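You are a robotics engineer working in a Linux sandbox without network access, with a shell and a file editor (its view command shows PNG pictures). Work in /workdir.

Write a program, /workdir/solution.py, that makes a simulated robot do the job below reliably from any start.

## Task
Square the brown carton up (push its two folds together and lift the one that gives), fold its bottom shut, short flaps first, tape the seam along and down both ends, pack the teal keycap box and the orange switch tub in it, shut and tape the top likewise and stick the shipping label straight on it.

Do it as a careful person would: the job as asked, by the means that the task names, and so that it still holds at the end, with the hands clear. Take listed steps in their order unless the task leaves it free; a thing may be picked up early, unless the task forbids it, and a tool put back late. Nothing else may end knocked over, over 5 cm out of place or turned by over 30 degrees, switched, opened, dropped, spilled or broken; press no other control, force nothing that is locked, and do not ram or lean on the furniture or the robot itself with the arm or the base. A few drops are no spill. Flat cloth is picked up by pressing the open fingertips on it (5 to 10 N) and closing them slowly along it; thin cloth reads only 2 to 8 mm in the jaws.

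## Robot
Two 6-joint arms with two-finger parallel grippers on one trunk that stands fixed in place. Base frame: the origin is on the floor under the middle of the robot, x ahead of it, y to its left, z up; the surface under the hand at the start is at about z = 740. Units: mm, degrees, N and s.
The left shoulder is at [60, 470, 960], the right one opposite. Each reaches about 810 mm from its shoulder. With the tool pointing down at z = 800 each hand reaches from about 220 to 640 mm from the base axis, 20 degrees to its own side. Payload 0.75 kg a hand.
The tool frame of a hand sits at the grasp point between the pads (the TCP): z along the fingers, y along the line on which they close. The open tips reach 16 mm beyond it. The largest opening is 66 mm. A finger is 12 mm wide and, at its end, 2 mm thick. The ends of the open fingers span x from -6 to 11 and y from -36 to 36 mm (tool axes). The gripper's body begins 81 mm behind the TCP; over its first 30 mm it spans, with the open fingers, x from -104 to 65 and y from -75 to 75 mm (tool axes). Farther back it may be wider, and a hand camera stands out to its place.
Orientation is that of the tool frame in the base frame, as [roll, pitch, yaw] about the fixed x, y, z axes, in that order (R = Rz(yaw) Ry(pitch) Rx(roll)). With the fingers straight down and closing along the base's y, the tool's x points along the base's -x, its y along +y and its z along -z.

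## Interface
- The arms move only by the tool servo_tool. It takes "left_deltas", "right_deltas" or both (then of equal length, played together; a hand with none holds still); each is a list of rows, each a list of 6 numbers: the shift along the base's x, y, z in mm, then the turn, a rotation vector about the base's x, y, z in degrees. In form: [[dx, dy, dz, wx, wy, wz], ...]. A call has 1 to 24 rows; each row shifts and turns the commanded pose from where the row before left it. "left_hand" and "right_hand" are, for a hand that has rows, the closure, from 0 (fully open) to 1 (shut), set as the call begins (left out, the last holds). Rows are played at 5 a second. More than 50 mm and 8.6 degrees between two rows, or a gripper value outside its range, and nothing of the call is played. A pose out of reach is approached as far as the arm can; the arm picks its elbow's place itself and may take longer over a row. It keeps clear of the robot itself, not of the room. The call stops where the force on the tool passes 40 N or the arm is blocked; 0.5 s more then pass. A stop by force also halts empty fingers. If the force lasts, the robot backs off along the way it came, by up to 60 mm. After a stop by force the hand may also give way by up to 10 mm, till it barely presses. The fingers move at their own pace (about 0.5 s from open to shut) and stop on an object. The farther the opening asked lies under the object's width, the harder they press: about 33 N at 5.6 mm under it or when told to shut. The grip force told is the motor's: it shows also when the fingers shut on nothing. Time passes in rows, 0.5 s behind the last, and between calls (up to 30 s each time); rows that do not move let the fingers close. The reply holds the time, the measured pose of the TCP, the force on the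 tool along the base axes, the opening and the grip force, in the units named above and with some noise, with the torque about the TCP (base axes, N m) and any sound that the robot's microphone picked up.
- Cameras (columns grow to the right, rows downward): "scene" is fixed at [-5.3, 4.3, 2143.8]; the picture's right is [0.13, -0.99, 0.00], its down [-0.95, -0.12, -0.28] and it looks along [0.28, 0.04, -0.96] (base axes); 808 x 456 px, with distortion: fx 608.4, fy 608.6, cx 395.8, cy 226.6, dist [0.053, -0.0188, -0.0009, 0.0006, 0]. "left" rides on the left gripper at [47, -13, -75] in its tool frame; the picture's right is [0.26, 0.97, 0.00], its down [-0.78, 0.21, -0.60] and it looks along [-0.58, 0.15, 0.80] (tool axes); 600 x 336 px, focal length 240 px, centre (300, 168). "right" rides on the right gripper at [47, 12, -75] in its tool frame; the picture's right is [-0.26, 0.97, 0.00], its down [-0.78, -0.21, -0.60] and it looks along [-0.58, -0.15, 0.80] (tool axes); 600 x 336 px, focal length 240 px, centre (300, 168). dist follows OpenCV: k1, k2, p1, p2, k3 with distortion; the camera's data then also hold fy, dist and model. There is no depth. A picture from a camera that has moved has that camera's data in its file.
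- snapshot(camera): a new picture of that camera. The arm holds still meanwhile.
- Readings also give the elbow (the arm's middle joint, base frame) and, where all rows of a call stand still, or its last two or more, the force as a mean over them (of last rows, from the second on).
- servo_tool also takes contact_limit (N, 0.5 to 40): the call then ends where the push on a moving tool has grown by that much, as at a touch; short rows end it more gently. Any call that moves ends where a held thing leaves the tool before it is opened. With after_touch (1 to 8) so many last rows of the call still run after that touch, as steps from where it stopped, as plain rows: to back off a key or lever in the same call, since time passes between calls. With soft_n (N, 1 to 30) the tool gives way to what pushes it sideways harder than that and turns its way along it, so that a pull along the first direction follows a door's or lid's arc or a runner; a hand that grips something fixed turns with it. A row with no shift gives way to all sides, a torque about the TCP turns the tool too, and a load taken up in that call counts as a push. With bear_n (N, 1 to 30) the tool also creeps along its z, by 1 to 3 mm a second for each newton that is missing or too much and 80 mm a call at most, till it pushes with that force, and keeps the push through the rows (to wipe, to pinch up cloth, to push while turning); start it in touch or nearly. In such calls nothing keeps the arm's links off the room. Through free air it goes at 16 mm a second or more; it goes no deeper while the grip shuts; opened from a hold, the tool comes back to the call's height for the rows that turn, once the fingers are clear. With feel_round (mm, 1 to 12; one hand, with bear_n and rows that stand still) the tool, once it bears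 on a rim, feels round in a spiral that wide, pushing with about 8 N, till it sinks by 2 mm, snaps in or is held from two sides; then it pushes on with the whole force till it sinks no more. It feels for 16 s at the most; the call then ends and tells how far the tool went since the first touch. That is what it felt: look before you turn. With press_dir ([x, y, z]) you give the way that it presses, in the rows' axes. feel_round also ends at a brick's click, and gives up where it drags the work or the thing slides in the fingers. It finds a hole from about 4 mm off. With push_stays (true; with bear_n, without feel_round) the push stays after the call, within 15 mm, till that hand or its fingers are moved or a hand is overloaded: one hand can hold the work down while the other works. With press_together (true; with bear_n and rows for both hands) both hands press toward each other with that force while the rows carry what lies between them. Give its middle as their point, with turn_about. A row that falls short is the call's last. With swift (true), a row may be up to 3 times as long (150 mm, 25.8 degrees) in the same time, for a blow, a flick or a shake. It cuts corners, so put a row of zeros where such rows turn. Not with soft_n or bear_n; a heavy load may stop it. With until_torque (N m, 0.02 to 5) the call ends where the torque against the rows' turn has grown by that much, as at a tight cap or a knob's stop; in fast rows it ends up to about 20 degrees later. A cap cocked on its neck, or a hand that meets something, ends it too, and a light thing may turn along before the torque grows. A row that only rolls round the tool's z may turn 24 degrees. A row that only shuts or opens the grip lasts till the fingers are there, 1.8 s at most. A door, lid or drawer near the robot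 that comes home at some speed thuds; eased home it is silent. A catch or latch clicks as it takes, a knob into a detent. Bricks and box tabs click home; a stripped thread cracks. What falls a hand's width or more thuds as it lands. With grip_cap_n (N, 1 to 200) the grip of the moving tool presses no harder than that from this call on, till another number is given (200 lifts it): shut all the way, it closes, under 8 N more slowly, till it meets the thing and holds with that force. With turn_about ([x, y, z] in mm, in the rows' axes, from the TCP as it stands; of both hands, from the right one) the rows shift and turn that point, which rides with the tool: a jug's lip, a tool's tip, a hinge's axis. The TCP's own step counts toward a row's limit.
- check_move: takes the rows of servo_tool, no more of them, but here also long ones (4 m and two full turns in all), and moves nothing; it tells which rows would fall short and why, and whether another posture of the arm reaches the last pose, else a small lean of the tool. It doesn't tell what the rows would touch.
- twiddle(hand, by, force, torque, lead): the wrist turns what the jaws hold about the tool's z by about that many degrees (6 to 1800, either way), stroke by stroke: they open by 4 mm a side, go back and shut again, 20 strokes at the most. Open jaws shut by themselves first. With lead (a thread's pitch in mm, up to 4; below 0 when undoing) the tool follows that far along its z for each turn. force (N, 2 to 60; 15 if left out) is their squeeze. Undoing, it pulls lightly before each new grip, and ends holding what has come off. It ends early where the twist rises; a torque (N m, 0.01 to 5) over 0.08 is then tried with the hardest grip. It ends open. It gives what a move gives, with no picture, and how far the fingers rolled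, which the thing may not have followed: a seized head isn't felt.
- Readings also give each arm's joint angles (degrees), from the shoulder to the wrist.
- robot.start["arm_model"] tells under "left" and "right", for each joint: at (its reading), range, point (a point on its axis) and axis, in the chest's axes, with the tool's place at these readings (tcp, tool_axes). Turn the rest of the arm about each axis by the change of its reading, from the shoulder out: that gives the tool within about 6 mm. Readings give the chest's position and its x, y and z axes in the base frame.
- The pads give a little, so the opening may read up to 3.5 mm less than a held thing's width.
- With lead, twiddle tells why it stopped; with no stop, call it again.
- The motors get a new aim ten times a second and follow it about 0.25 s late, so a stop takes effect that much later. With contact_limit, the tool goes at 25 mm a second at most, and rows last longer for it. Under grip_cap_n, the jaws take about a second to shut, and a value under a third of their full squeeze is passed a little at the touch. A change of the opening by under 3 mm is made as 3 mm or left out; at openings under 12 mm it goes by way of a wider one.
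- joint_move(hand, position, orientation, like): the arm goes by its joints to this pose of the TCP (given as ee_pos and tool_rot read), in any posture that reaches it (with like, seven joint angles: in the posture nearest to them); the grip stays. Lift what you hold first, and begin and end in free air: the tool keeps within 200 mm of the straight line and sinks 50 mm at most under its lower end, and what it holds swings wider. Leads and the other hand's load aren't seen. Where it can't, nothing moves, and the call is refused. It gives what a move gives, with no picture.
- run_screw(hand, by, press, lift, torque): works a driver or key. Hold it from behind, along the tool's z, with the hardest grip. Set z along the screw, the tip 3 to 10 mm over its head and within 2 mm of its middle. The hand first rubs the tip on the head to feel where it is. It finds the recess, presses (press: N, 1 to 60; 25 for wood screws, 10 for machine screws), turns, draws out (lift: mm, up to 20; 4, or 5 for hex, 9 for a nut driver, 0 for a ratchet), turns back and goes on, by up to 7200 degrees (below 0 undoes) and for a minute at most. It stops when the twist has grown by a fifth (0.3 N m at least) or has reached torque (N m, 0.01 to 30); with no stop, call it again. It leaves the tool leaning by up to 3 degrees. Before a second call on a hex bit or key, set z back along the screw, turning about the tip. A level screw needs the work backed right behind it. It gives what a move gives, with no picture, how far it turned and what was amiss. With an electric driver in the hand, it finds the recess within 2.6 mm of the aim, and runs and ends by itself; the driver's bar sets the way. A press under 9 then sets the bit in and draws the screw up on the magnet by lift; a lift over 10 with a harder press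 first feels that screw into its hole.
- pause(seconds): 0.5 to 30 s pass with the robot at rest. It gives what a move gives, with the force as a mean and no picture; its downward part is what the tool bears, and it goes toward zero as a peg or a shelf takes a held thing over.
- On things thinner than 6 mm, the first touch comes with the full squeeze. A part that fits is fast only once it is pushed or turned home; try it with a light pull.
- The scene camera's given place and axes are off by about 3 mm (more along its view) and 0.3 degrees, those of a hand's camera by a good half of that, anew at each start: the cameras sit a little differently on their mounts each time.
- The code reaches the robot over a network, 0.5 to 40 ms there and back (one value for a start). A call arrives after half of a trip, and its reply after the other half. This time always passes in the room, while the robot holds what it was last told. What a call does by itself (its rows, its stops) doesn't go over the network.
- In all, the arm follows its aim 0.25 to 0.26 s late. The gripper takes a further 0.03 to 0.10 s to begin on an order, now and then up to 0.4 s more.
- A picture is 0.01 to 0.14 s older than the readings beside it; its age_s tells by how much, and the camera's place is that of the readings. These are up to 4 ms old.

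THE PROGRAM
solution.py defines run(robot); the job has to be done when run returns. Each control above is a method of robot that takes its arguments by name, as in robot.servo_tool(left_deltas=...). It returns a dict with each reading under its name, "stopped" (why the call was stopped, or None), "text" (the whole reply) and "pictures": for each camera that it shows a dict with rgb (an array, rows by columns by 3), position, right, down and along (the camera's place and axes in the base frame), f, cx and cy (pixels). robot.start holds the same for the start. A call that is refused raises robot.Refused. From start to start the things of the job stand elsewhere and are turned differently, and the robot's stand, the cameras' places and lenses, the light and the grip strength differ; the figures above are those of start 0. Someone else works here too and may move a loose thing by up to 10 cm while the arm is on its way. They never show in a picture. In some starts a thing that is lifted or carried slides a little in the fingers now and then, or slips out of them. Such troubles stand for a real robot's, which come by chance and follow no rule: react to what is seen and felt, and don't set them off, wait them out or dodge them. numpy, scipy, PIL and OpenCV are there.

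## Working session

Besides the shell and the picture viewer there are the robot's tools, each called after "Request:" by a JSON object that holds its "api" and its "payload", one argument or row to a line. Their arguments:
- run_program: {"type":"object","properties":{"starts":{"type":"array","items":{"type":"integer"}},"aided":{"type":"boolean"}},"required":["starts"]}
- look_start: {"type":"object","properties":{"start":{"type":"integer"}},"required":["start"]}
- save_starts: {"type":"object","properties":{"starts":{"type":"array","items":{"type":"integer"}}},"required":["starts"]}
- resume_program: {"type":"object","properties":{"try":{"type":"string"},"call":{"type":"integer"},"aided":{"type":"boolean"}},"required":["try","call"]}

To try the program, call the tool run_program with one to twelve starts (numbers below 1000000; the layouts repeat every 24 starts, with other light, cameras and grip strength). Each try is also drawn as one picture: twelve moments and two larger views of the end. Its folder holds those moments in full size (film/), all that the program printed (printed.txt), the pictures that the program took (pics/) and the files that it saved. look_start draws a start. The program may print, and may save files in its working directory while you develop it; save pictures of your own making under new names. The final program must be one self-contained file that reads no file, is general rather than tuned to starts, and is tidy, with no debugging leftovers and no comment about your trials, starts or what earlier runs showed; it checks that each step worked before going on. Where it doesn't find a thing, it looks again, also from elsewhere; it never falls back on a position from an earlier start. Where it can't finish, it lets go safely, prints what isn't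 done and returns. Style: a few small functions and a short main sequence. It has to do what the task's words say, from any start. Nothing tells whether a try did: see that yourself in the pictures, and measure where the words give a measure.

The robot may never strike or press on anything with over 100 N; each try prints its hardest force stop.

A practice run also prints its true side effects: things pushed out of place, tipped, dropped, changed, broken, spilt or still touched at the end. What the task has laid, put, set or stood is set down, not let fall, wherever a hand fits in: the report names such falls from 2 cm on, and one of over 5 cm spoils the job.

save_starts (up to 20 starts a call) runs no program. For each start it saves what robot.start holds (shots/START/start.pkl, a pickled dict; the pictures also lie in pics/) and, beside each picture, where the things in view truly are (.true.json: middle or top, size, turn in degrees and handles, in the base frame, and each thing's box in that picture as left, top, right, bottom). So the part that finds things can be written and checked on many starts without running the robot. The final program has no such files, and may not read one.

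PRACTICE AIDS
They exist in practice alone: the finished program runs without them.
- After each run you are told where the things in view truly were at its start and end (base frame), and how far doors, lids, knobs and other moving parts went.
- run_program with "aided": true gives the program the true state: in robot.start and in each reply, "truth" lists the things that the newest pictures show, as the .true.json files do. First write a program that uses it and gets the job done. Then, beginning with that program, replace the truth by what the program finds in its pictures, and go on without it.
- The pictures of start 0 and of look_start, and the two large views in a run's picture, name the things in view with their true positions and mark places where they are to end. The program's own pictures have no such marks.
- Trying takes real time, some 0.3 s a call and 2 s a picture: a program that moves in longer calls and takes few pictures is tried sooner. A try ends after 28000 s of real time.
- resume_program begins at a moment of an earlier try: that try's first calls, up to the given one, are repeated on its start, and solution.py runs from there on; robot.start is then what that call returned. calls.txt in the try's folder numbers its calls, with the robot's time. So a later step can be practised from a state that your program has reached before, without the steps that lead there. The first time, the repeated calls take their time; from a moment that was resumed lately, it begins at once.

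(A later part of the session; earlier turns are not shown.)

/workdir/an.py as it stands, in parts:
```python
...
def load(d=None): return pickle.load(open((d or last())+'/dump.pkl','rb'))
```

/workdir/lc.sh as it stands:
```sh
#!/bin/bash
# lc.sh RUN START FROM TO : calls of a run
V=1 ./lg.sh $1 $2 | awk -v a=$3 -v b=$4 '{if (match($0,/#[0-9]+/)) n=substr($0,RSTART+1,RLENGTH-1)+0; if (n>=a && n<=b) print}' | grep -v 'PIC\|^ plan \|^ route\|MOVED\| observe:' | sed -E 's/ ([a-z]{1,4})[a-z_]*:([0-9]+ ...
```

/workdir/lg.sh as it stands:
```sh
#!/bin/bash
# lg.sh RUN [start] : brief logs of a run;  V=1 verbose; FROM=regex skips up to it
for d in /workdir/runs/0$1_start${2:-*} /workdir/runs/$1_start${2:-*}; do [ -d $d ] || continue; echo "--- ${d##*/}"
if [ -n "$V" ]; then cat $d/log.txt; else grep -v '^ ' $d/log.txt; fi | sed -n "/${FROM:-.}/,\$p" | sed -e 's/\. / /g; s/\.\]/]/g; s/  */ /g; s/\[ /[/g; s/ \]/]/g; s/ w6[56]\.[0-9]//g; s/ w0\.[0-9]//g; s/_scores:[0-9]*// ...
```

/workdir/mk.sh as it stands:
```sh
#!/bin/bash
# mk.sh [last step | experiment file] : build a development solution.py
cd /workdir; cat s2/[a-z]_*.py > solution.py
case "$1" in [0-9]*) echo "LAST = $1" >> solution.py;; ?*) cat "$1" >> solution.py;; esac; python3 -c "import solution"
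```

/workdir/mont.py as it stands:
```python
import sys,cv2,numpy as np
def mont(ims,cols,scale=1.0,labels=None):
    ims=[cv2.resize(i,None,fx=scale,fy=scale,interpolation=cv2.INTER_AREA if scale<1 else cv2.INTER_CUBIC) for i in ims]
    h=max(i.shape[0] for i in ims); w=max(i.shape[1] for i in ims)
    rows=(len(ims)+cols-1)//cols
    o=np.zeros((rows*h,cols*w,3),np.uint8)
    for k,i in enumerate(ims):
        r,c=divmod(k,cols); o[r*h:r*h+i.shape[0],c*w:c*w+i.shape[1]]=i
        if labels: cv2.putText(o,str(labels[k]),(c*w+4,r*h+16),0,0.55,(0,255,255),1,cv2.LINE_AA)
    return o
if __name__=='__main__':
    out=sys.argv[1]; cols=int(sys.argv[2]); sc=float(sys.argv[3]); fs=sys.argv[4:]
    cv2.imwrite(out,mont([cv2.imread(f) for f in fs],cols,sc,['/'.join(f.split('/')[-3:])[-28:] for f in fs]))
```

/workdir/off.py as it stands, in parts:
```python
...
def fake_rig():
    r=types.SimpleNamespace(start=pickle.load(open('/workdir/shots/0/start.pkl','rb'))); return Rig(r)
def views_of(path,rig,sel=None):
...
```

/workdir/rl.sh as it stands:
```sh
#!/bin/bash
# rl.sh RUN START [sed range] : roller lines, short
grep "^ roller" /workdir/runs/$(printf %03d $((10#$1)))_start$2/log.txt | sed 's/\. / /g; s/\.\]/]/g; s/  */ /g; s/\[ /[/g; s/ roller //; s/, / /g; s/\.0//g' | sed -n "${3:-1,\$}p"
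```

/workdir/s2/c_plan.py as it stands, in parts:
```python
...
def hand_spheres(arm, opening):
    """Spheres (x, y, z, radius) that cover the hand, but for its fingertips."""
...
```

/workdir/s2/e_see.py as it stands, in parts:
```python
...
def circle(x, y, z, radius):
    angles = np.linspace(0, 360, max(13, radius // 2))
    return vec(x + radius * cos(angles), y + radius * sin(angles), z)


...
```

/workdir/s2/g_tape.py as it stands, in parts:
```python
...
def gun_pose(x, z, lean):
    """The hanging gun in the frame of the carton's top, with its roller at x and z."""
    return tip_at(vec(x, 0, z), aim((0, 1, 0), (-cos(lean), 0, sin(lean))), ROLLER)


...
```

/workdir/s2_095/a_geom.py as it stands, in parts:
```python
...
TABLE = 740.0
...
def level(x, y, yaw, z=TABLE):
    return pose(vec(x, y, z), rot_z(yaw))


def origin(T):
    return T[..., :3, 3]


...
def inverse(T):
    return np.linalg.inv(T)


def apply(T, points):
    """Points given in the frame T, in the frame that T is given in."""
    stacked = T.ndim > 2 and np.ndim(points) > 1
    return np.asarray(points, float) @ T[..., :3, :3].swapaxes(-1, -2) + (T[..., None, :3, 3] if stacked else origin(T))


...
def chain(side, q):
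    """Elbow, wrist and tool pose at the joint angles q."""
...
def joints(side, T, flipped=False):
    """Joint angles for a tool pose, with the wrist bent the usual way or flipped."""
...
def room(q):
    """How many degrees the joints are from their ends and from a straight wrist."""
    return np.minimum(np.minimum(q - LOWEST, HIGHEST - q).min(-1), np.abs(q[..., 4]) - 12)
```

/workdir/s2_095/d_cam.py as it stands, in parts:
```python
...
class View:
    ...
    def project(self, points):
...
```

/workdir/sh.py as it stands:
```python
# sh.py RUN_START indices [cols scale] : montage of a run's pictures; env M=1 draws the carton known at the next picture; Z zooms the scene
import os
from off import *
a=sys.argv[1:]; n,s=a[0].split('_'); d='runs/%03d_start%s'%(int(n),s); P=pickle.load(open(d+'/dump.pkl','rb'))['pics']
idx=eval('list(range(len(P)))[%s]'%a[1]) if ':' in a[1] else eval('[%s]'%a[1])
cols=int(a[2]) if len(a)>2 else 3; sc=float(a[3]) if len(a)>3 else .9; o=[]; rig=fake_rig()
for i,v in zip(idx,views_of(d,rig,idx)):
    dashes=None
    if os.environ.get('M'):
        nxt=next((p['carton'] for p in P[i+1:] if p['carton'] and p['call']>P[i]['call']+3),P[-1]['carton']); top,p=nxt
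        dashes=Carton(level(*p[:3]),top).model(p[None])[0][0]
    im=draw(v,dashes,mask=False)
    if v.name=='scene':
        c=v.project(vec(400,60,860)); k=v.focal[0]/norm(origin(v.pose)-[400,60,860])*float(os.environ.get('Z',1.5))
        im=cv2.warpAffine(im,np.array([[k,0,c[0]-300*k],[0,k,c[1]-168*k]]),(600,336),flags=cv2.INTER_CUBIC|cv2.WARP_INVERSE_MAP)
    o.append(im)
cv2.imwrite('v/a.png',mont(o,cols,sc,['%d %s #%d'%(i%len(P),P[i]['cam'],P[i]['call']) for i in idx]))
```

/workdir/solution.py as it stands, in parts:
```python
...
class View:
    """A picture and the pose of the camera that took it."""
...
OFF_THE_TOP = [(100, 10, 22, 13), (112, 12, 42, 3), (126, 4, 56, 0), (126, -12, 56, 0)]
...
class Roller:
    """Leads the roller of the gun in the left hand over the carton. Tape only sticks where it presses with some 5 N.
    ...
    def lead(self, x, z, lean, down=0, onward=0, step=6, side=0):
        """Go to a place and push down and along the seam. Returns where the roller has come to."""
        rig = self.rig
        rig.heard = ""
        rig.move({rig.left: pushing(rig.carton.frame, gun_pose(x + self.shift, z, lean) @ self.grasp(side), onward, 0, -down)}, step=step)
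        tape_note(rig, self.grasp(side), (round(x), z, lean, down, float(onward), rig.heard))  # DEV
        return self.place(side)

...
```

View /workdir/v/a.png

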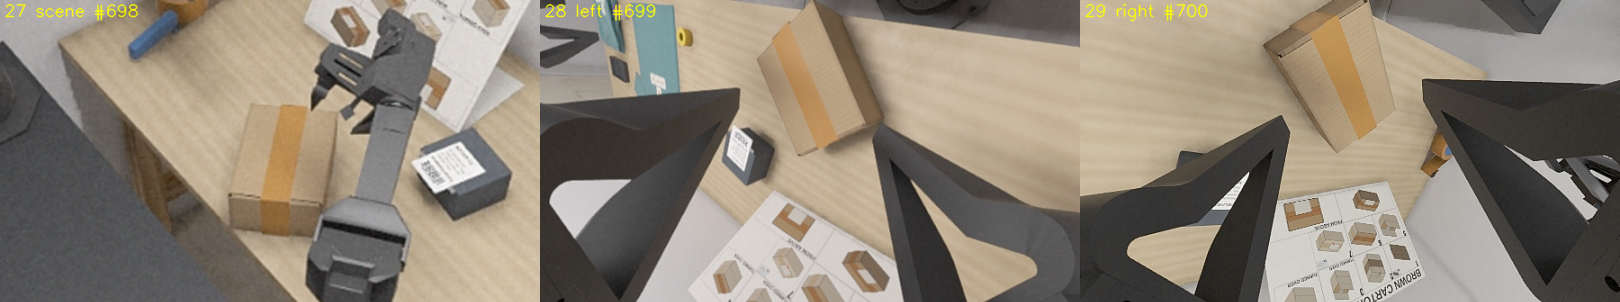

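```bash
cd /workdir; ./rl.sh 96 4 47,90 | cut -c1-120; grep -n "^#66[6-9]\|^#67[0-1]\|^ *66[6-9]\|^ *67[01]" runs/096_start4/calls.txt | cut -c1-300; python3 - <<'E'
import pickle
d=pickle.load(open('/workdir/runs/096_start4/state_1069.50.pkl','rb'))
for n,t in d['known'].items(): print(n, {k:v for k,v in t.items() if k in('centre','size','yaw','top','foot_top_z','tilt')})
print(d['gauge'])
E
```

```text
(-121 -46 1 0 6 '') [-121 0 -48] 1 T[-123 -3 -52]1 w24.1
(-121 -28 1 0 6 '') [-122 3 -32] 1 T[-122 -0 -37]1 w24.5
(-122 -46 1 0 7 '') [-120 -1 -48] 1 T[-121 -2 -52]1 w25.2
(-120 -46 1 0 7 '') [-119 3 -51] 1 T[-121 4 -55]1 w25.9
(-119 -28 1 0 7 '') [-114 2 -33] 1 T[-121 3 -37]2 w26.8
(-114 -46 1 0 8 '') [-111 -1 -47] 1 T[-120 2 -53]2 w27.5
(-111 -46 1 0 8 '') [-110 -1 -47] 1 T[-122 1 -53]3 w27.6
(-110 -28 1 0 8 '') [-109 2 -33] 1 T[-121 4 -39]3 w28.1
666:666 1077.7 s servo_tool
667:667 1078.8 s servo_tool
668:668 1079.6 s servo_tool
669:669 1080.3 s servo_tool
670:670 1081.4 s servo_tool
671:671 1082.5 s servo_tool
teal keycap box {'centre': [442.0, 52.0, 763.0], 'size': [130.0, 50.0, 32.0], 'yaw': 44.0, 'tilt': 0, 'foot_top_z': [747.0, 779.0]}
brown carton inside {'top': [405.0, 50.0, 748.0], 'size': [198.0, 138.0], 'yaw': 22.0}
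orange switch tub {'centre': [403.0, 99.0, 774.0], 'size': [54.0, 54.0, 62.0], 'yaw': -174.0, 'tilt': 0, 'foot_top_z': [743.0, 806.0]}
shipping label {'centre': [634.0, -122.0, 815.0], 'size': [76.0, 100.0, 0.0], 'yaw': -101.0, 'tilt': 0, 'foot_top_z': [814.0, 816.0]}
brown carton left bottom flap {'centre': [343.0, 25.0, 746.0]}
brown carton left wall {'centre': [353.0, -7.0, 787.0]}
brown carton front bottom flap {'centre': [391.0, 85.0, 742.0]}
brown carton left top flap {'centre': [380.0, 20.0, 829.0]}
brown carton front top flap {'centre': [401.0, 95.0, 833.0]}
brown carton back bottom flap {'centre': [422.0, 14.0, 742.0]}
brown carton back wall {'centre': [484.0, 15.0, 787.0]}
brown carton back top flap {'centre': [457.0, 42.0, 833.0]}
blue tape gun {'centre': [469.0, 112.0, 995.0], 'size': [307.0, 125.0, 58.0], 'yaw': -142.0, 'tilt': 89, 'foot_top_z': [832.0, 1157.0]}
sticker roll {'centre': [416.0, -500.0, 752.0], 'size': [52.0, 52.0, 25.0], 'yaw': 90.0, 'tilt': 0, 'foot_top_z': [740.0, 765.0]}
teal t-shirt {'centre': [600.0, -755.0, 742.0]}
brown carton right bottom flap {'centre': [478.0, 116.0, 745.0]}
carton leaflet {'centre': [832.0, 179.0, 873.0], 'size': [420.0, 193.0, 265.0], 'yaw': -86.0, 'tilt': 0, 'foot_top_z': [740.0, 1005.0]}
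label feeder {'centre': [666.0, -128.0, 777.0], 'size': [120.0, 118.0, 75.0], 'yaw': -101.0, 'tilt': 0, 'foot_top_z': [740.0, 815.0]}
brown carton {'centre': [374.0, 121.0, 787.0], 'size': [210.0, 91.0, 4.0], 'yaw': 45.0, 'tilt': 90, 'foot_top_z': [742.0, 833.0]}
brown carton right wall {'centre': [504.0, 143.0, 787.0]}
brown carton right top flap {'centre': [478.0, 116.0, 829.0]}
[[ 9.99996530e-01  2.63424776e-03  0.00000000e+00  7.07598888e+00]
 [-2.63424776e-03  9.99996530e-01  0.00000000e+00  1.40663858e+00]
 [ 0.00000000e+00  0.00000000e+00  1.00000000e+00  0.00000000e+00]
 [ 0.00000000e+00  0.00000000e+00  0.00000000e+00  1.00000000e+00]]
```

```bash
cd /workdir; cat g_.py | head -30; sed -n 136,177p s2/a_geom.py; cat > t_q.py <<'E'
from off import *
import pickle
d=pickle.load(open('/workdir/runs/096_start4/state_1069.50.pkl','rb'))
top,p=d['carton']; fr=level(*p[:3],TABLE+top); A=d['arms'][0]; g=d['rig']['gun_grasp']
print(A['offsets'])
for at in ((85,10,11),(112,12,42),(126,4,56),(126,-12,56),(124,-28,56),(124,-48,56)):
    T=fr@gun_pose(*at)@g; q=joints(1,T,A['aim'][4]<0); print(at,origin(T),q-A['offsets'],room(q-A['offsets']), chain(1,q)[:2])
E
python3 t_q.py
```

```text
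import sys; sys.argv=['x']
exec(open('dry.py').read().split("if __name__")[0])
def rig_of(s):
    fake=Fake(); rig=fake.rig=Rig(fake); rig.__dict__.update(pickle.load(open('/workdir/lay/%d.pkl'%s,'rb')))
    rig.furniture=rig.furniture[:4]+[block(pose(shoulder(arm.side)), (-55, -55, -130), (55, 55, 45)) for arm in rig.arms]
    for n in (FLAT,KEYCAPS,TUB): rig.places.pop(n,None)
    return rig
if __name__=='__main__':
  for s in (4,3,6):
    rig=rig_of(s); print('start',s,'edge',rig.edge, 'label',origin(rig.places[LABEL]).round())
    for far in (60,68):
      ST=np.array([gun_pose(*at) for at in ((-135, -46, -4), (-95,-46,-4),(-98, 28, -4), (40, 12, 8), (130, 0, far), (130, -50, far), (100,-50,far), (150, -50, 35))])
      sites=level(*combinations(np.arange(max(rig.edge+90,300),440,15),range(-60,200,20),range(25,91,5)))
      L=[margins(rig,rig.left,sites[:,None]@raised(ST,top)@GUN_GRASP,held=in_tool(GUN_GRASP,GUN_SHAPE),opening=22) for top in (UPRIGHT,UPSIDE_DOWN)]
      ok=np.minimum(*L)>-5; S=sites[ok]
      R=[margins(rig,rig.right,S[:,None,None]@np.stack([raised(holding_poses(), top + up) for up in (0, 60)], 1),opening=OPEN).max(1) for top in (UPRIGHT,UPSIDE_DOWN)]
      gap=footprint_gaps(rig,S,109,79)
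      sc=np.min([L[0][ok],L[1][ok],*R,gap-10],0)
      for yaw in range(25,91,5):
        m=np.abs(yaw_of(S)-yaw)<1
        if m.any(): i=np.where(m)[0][sc[m].argmax()]; print(' far',far,'yaw',yaw,origin(S[i])[:2],[round(v[i]) for v in (L[0][ok],L[1][ok],*R,gap)], 'n>8',(sc[m]>8).sum())


# ---------------------------------------------------------------- the arms' kinematics

UPPER_ARM, FOREARM, HAND = vec(59.55, 0, 300), 300.0, 199.8
LOWEST, HIGHEST = vec(-175, -104, 16, -175, -105, -175), vec(175, 70, 178, 175, 126, 175)


def shoulder(side):
    return vec(60, 470 * side, 960)


def chain(side, q):
    """Elbow, wrist and tool pose at the joint angles q."""
    q = np.moveaxis(q, -1, 0)
    R = rot_z(-side * q[0]) @ rot_y(q[1])
    elbow = shoulder(side) + R @ UPPER_ARM
    R = R @ rot_y(q[2])
    wrist = elbow + FOREARM * R[..., 2]
    R = R @ rot_z(-side * q[3]) @ rot_y(q[4]) @ rot_z(-side * q[5])
    return elbow, wrist, pose(wrist + HAND * R[..., 2], R)


def forward(side, q):
    return chain(side, q)[2]


def joints(side, T, flipped=False):
    """Joint angles for a tool pose, with the wrist bent the usual way or flipped."""
    x, y, z = np.moveaxis(apply(T, (0, 0, -HAND)) - shoulder(side), -1, 0)
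    upper, reach, lean = norm(UPPER_ARM), norm(vec(x, y, z)), bearing(z, np.hypot(x, y))
    lift = lean - arccos((upper ** 2 + reach ** 2 - FOREARM ** 2) / (2 * upper * reach)) - bearing(*UPPER_ARM[::-2])
    dip = lean + arccos((FOREARM ** 2 + reach ** 2 - upper ** 2) / (2 * FOREARM * reach))
    M = (rot_z(bearing(x, y)) @ rot_y(dip)).swapaxes(-1, -2) @ T[..., :3, :3]
    sign = -1 if flipped else 1
    return vec(-side * bearing(x, y), lift, dip - lift, -side * bearing(sign * M[..., 0, 2], sign * M[..., 1, 2]),
               sign * arccos(M[..., 2, 2]), -side * bearing(-sign * M[..., 2, 0], sign * M[..., 2, 1]))


def room(q):
    """How many degrees the joints are from their ends and from a straight wrist."""
    return np.minimum(np.minimum(q - LOWEST, HIGHEST - q).min(-1), np.abs(q[..., 4]) - 12)
[ 0.4  0.3 -0.4 -1.2 -1.7 -2.2]
(85, 10, 11) [ 501.1  120.1 1038. ] [ 32.   16.2  82.6  26.   46.4 -18.6] 34.38611069288655 (array([ 180.1,  393.8, 1230.7]), array([ 430.5,  234.8, 1185.5]))
(112, 12, 42) [ 590.8  207.  1012.8] [ 10.5  35.7  62.9  58.1  72.5 -30.6] 34.33782800745875 (array([ 280.2,  427.7, 1168. ]), array([ 571.7,  371.7, 1124.2]))
(126, 4, 56) [627.  242.1 976.3] [  4.3  50.6  47.9  67.2  83.4 -26.5] 19.442452088003016 (array([ 329.3,  447.9, 1103.4]), array([ 625.1,  423.6, 1059.9]))
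(126, -12, 56) [627.  242.1 960.3] [  4.3  51.4  49.5  67.5  82.5 -28.7] 18.621264983576232 (array([ 331.3,  447.7, 1099.5]), array([ 625.1,  423.6, 1043.9]))
(124, -28, 56) [625.6 240.7 944.3] [  4.5  52.   51.4  68.   81.3 -31. ] 18.0149369917688 (array([ 332.7,  446.9, 1096.6]), array([ 623.7,  422.2, 1027.9]))
(124, -48, 56) [625.6 240.7 924.3] [  4.5  53.4  52.5  68.4  80.3 -33.4] 16.56335015128621 (array([ 336. ,  446.6, 1089.6]), array([ 623.7,  422.2, 1007.9]))
```

```bash
cd /workdir; cat >> t_q.py <<'E'
class A_: side=1
T=fr@gun_pose(130,-13,57)@g
S=hand_spheres(A_,22); P=apply(T,S[:,:3]); 
for p,s in zip(P[16:],S[16:]): print(s,p.round())
G=fr@gun_pose(130,-13,57); print(apply(G,[(-153,-18,29),(35,8,29),(142,-51,29)]).round())
print([ (origin(b[0]).round(),b[1]) for b in d['rig']['furniture']])
E
python3 t_q.py | tail -22; python3 sh.py 96_4 24,25,26 3 .9; ls runs/096_start4/pics | tail -3
```

```text
[ -9. -62. -84.  15.] [ 616.  298. 1047.]
[ -9. -31. -84.  15.] [ 628.  310. 1020.]
[ -9.   0. -84.  15.] [640. 322. 994.]
[ -9.  31. -84.  15.] [651. 334. 968.]
[ -9.  62. -84.  15.] [663. 345. 942.]
[  9. -62. -84.  15.] [ 599.  301. 1040.]
[  9. -31. -84.  15.] [ 611.  313. 1014.]
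[  9.   0. -84.  15.] [623. 325. 988.]
[  9.  31. -84.  15.] [635. 336. 962.]
[  9.  62. -84.  15.] [647. 348. 936.]
[ 30. -13. -85.  10.] [598. 324. 992.]
[ 51. -13. -82.  14.] [579. 324. 983.]
[ -50.    0. -124.   14.] [ 677.  352. 1025.]
[ -80.    0. -122.   24.] [ 705.  346. 1035.]
[-102.    0. -112.   24.] [ 725.  333. 1038.]
[ -12.    0. -120.   36.] [ 642.  354. 1010.]
[   0.    0. -160.   42.] [ 631.  393. 1022.]
[   0.    0. -200.   42.] [ 631.  429. 1038.]
[[ 691.  318. 1013.]
 [ 568.  198.  933.]
 [ 527.  158.  825.]]
[(array([750.,   0., 370.]), array([449.5, 900. , 370. ])), (array([-62.,   0., 418.]), array([237.5, 900. , 417.5])), (array([ 450.,  927., 1000.]), array([ 750.,  273., 1000.])), (array([875., 294., 854.]), array([100., 350., 145.])), (array([ 60., 470., 918.]), array([55. , 55. , 87.5])), (array([  60., -470.,  918.]), array([55. , 55. , 87.5]))]
974_left.png
975_right.json
975_right.png
```

```bash
cd /workdir; cat > t_q2.py <<'E'
from off import *
d='runs/096_start4'; rig=fake_rig()
vs=views_of(d,rig,[27,28,29]); o=[]
L=level(839,178,4)
for v in vs:
    im=np.ascontiguousarray(v.rgb[...,::-1]).copy()
    for depth,col in ((0,(0,0,255)),(70,(0,255,0)),(135,(255,0,0))):
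        P=apply(L,np.array([(-96,-210,0),(-96,210,0),(-96+depth,210,265),(-96+depth,-210,265),(-96,-210,0)]))
        pts=np.concatenate([np.linspace(a,b,30) for a,b in zip(P,P[1:])]); 
        for q in v.project(pts):
            if np.isfinite(q).all() and abs(q).max()<2000: cv2.circle(im,(int(q[0]),int(q[1])),1,col,-1)
    o.append(cv2.resize(im,(700,392)))
cv2.imwrite('v/a.png',np.hstack(o[:2]))
E
python3 t_q2.py
```

```text
(no output)
```

View /workdir/v/a.png

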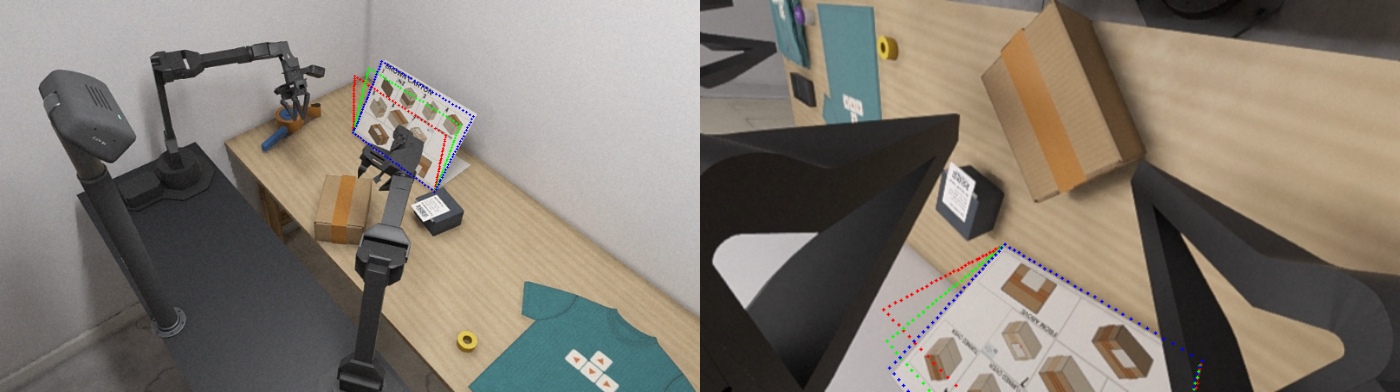

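```bash
cd /workdir; grep -h "^furniture" runs/095_start*/log.txt; grep "^site taping" runs/095_start[15]/log.txt | cut -c1-150; python3 - <<'E'
import json,glob,pickle
for s in range(24):
    f=glob.glob('/workdir/shots/%d/pics/*scene*.true.json'%s)
    if not f: continue
    T=json.load(open(f[0])); T=T if isinstance(T,list) else T.get('things',T)
    for t in T:
        if 'leaflet' in t['name']: print(s,t.get('centre'),t.get('size'),t.get('yaw'),end=' | ')
E
```

```text
furniture 198.0 644.0 642.0
furniture 194.0 636.0 614.0
furniture 294.0 632.0 786.0
furniture 250.0 640.0 738.0
furniture 306.0 644.0 746.0
furniture 198.0 744.0 666.0
runs/095_start1/log.txt:site taping_scores:1766 [356.  35.] 48 margins [17, 16] score 8 here -1005
runs/095_start1/log.txt:site taping_scores:1766 [356.  35.] 48 margins [17, 16] score 8 here 6
runs/095_start1/log.txt:site taping_scores:1766 [356.  50.] 52 margins [12, 10] score 8 here -1005
runs/095_start1/log.txt:site taping_scores:1766 [356.  50.] 52 margins [12, 10] score 8 here 6
runs/095_start5/log.txt:site taping_scores:1766 [368.  35.] 48 margins [18, 15] score 9 here -1005
runs/095_start5/log.txt:site taping_scores:1766 [368.  35.] 48 margins [18, 15] score 9 here 7
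runs/095_start5/log.txt:site taping_scores:1766 [368.  35.] 48 margins [12, 15] score 9 here -1005
runs/095_start5/log.txt:site taping_scores:1766 [368.  35.] 48 margins [12, 15] score 9 here -1
runs/095_start5/log.txt:site taping_scores:1766 [368.  35.] 48 margins [12, 15] score 9 here -1
runs/095_start5/log.txt:site taping_scores:1766 [368.  35.] 48 margins [12, 15] score 9 here -3
runs/095_start5/log.txt:site taping_scores:1766 [368.  35.] 48 margins [12, 15] score 9 here -3
0 [741.0, 226.0, 873.0] [420.0, 193.0, 265.0] -94.0 | 6 [757.0, 372.0, 873.0] [420.0, 193.0, 265.0] -94.0 | 7 [825.0, 195.0, 873.0] [420.0, 193.0, 265.0] -90.0 | 21 [734.0, 209.0, 873.0] [420.0, 193.0, 265.0] -93.0 | 22 [796.0, 203.0, 873.0] [420.0, 193.0, 265.0] -94.0 | 
```

```bash
cd /workdir; cat > t_q.py <<'E'
from off import *
import pickle,glob
class A_: side=1
for run in ('095_start1','095_start5','096_start4'):
  for f in glob.glob('/workdir/runs/%s/state_*.pkl'%run):
    d=pickle.load(open(f,'rb'))
    if d['name']!='pinned': continue
    top,p=d['carton']; fr=level(*p[:3],TABLE+top); g=d['rig']['gun_grasp']; L=d['known']['carton leaflet']
    Lf=d['gauge']@level(*L['centre'][:2],L['yaw']+90)
    for z in (-13,-50):
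        T=fr@gun_pose(126,z,56)@g; S=hand_spheres(A_,22); P=apply(inverse(Lf)@T,S[:,:3])
        e=apply(inverse(Lf)@fr@gun_pose(126,z,56),(-140,-18,29))
        print(run,top,z,p[:3].round(),L['centre'],L['yaw'],'motor',P[-4].round(),'handle',e.round())
E
python3 t_q.py
```

```text
095_start1 98 -13 [355.  48.  51.] [716.0, 292.0, 873.0] -90.0 motor [-113.   60.  302.] handle [-144.   25.  270.]
095_start1 98 -50 [355.  48.  51.] [716.0, 292.0, 873.0] -90.0 motor [-113.   60.  265.] handle [-144.   25.  233.]
095_start1 170 -13 [363.  36.  51.] [716.0, 292.0, 873.0] -90.0 motor [-104.   53.  375.] handle [-133.   10.  342.]
095_start1 170 -50 [363.  36.  51.] [716.0, 292.0, 873.0] -90.0 motor [-104.   53.  338.] handle [-133.   10.  305.]
095_start5 170 -13 [370.  35.  44.] [757.0, 354.0, 873.0] -86.0 motor [-103.  -49.  376.] handle [-144.  -78.  342.]
095_start5 170 -50 [370.  35.  44.] [757.0, 354.0, 873.0] -86.0 motor [-103.  -49.  339.] handle [-144.  -78.  305.]
095_start5 98 -13 [367.  34.  43.] [757.0, 354.0, 873.0] -86.0 motor [-102.  -56.  303.] handle [-143.  -83.  270.]
095_start5 98 -50 [367.  34.  43.] [757.0, 354.0, 873.0] -86.0 motor [-102.  -56.  266.] handle [-143.  -83.  233.]
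096_start4 98 -13 [432.  69.  44.] [832.0, 179.0, 873.0] -86.0 motor [-109.  157.  303.] handle [-152.  138.  270.]
096_start4 98 -50 [432.  69.  44.] [832.0, 179.0, 873.0] -86.0 motor [-109.  157.  266.] handle [-152.  138.  233.]
```

```bash
cd /workdir; cat > ex/t9.py <<'E'
def experiment(rig):
    roller = Roller(rig)
    for station in OFF_THE_TOP:
        roller.lead(*station)
    for at in ((124, -28, 56), (134, -28, 56), (134, -40, 56), (145, -40, 56), (145, -20, 56), (170, -20, 56)):
        roller.lead(*at); View(rig); View(rig, rig.left)
    View(rig, rig.right)
E
./mk.sh ex/t9.py; tail -3 solution.py
```

```text
    for at in ((124, -28, 56), (134, -28, 56), (134, -40, 56), (145, -40, 56), (145, -20, 56), (170, -20, 56)):
        roller.lead(*at); View(rig); View(rig, rig.left)
    View(rig, rig.right)
```

Request:
{"api": "resume_program", "payload": {
  "try": "096_start4",
  "call": 663,
  "aided": true
}}

```text
start 4: the program ran to its end; ended at 1086 s after 23 calls; force stops 0; side effects: parcel back top is still touched; parcel gun is still touched; parcel gun does not stay where it was left; picture: runs/097_start4/film.png
truly, at the start (base frame, mm): teal keycap box middle [411.0, -232.0, 756.0], turned -144.0 degrees; brown carton inside top [414.0, 258.0, 818.0], turned -54.0 degrees; orange switch tub middle [457.0, -50.0, 771.0], turned 177.0 degrees; shipping label middle [634.0, -122.0, 815.0], turned -101.0 degrees; brown carton left bottom flap middle [363.0, 259.0, 748.0], turned to 0.0 degrees (shut 90.0, open 0.0); brown carton left wall middle [428.0, 306.0, 748.0], turned to 2.0 degrees (shut 90.0, open 0.0); brown carton front bottom flap middle [378.0, 232.0, 742.0], turned to 0.0 degrees (shut 90.0, open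 0.0); brown carton left top flap middle [493.0, 353.0, 748.0], turned to 0.0 degrees (shut 90.0, open 0.0); brown carton front top flap middle [513.0, 331.0, 742.0], turned to 0.0 degrees (shut 90.0, open 0.0); brown carton back bottom flap middle [466.0, 111.0, 751.0], turned to 0.0 degrees (shut 90.0, open 0.0); brown carton back wall middle [534.0, 160.0, 751.0], turned to 178.0 degrees (shut 90.0, open 0.0); brown carton back top flap middle [602.0, 209.0, 751.0], turned to 0.0 degrees (shut 90.0, open 0.0); blue tape gun middle [504.0, 537.0, 769.0], turned 11.0 degrees
truly, at the end (base frame, mm): brown carton middle [374.0, 122.0, 787.0], turned 45.0 degrees; shipping label middle [634.0, -122.0, 815.0], turned -101.0 degrees; brown carton left top flap middle [380.0, 20.0, 829.0], turned to 90.0 degrees (shut 90.0, open 0.0); brown carton back top flap middle [457.0, 42.0, 833.0], turned to 90.3 degrees (shut 90.0, open 0.0); blue tape gun middle [606.0, 247.0, 939.0], turned -137.0 degrees; brown carton left wall middle [354.0, -7.0, 787.0], turned to 88.9 degrees (shut 90.0, open 0.0); brown carton back wall middle [484.0, 15.0, 787.0], turned to 91.1 degrees (shut 90.0, open 0.0); brown carton front top flap middle [401.0, 95.0, 833.0], turned to 90.2 degrees (shut 90.0, open 0.0); carton leaflet middle [832.0, 179.0, 873.0], turned -86.0 degrees; label feeder middle [666.0, -128.0, 777.0], turned -101.0 degrees
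truly, parts that move: brown carton left bottom flap turns from 90 (shut) to 0 (open) degrees: 0 at the start, 0 to 89.8 on the way, 89.7 at the end; brown carton left wall turns from 90 (shut) to 0 (open) degrees: 2 at the start, 2 to 89 on the way, 88.9 at the end; brown carton front bottom flap turns from 90 (shut) to 0 (open) degrees: 0 at the start, 0 to 90.1 on the way, 90 at the end; brown carton left top flap turns from 90 (shut) to 0 (open) degrees: 0 at the start, 0 to 105.3 on the way, 90 at the end; brown carton front top flap turns from 90 (shut) to 0 (open) degrees: 0 at the start, -42.9 to 90.3 on the way, 90.2 at the end; brown carton back bottom flap turns from 90 (shut) to 0 (open) degrees: 0 at the start, 0 to 90.1 on the way, 90 at the end; brown carton back wall turns from 90 (shut) to 0 (open) degrees: 178 at the start, 91 to 178 on the way, 91.1 at the end; brown carton back top flap turns from 90 (shut) to 0 (open) degrees: 0 at the start, -38.6 to 90.3 on the way, 90.3 at the end
```

```bash
cd /workdir; ./rl.sh 97 4 | cut -c1-120; W=150 ./lc.sh 97 4 666 684 | grep -v PIC | grep "#"; python3 sh.py 97_4 0,1,4,5,11,12 3 .9
```

```text
(100 10 22 13 0 '') [96 0 10] 22 T[89 4 7]22 w21.9
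(112 12 42 3 0 ' rip') [113 2 7] 41 T[104 7 8]43 w21.9
(126 4 56 0 0 '') [127 2 -1] 56 T[121 5 0]56 w21.9
(126 -12 56 0 0 '') [129 2 -13] 56 T[124 5 -13]56 w21.9
(124 -28 56 0 0 ' rip') [131 -3 -16] 57 T[124 5 -13]58 w22
(134 -28 56 0 0 '') [133 -1 -18] 57 T[125 4 -14]59 w22
(134 -40 56 0 0 '') [140 -1 -30] 58 T[124 6 -16]63 w23.1
(145 -40 56 0 0 '') [148 4 -44] 56 T[144 4 -45]55 w22
(145 -20 56 0 0 '') [148 4 -25] 56 T[144 5 -27]55 w22
(170 -20 56 0 0 '') [172 2 -22] 55 T[170 4 -24]54 w22
 #666 expe2401 l[626 243 972] e[0 1 -4] F[-16 0 -4] w21.9 slip[4 -4 -2] C374,122,45 bbf=90 btf=90 bw=91 fbf=90 ftf=90 lbf=89 ltf=90 lw=88 rbf=8
 #667 expe2401 l[628 245 959] e[1 4 -1] F[1 0 0] w21.9 slip[3 -5 -2] C374,122,45 bbf=90 btf=90 bw=91 fbf=90 ftf=90 lbf=89 ltf=90 lw=88 rbf=89 r
 #668 expe2403 l[631 248 954] e[6 8 10] F[4 2 5] w22.0 slip[2 -5 -1] ['heard: rip'] C374,122,45 bbf=90 btf=90 bw=91 fbf=90 ftf=90 lbf=89 ltf=90
 #671 expe2403 l[633 249 951] e[1 2 7] F[-14 0 0] w22.0 slip[3 -5 -2] C374,122,45 btf=90 bw=91 fbf=90 ftf=90 lbf=89 ltf=90 lw=88 rbf=89 rtf=90 
 #674 expe2403 l[637 256 939] e[5 9 7] F[-5 2 4] w23.1 slip[2 -4 -2] C374,122,45 btf=90 bw=91 fbf=90 ftf=90 lbf=89 ltf=90 lw=88 rbf=89 rtf=90 r
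 #677 expe2403 l[641 258 928] e[0 4 -4] F[-9 0 -2] w22.0 slip[4 -5 -2] C374,122,45 btf=90 bw=91 fbf=90 ftf=90 lbf=89 ltf=90 lw=88 rbf=89 rtf=90
 #680 expe2403 l[641 258 947] e[0 4 -5] F[1 0 -9] w22.0 slip[4 -5 -2] C374,122,45 btf=90 bw=91 fbf=90 ftf=90 lbf=89 ltf=90 lw=88 rbf=89 rtf=90 
 #683 expe2403 l[658 273 951] e[-1 1 -1] F[-10 0 -2] w22.0 slip[4 -5 -3] C374,122,45 btf=90 bw=91 fbf=90 ftf=90 lbf=89 ltf=90 lw=88 rbf=89 rtf=
```

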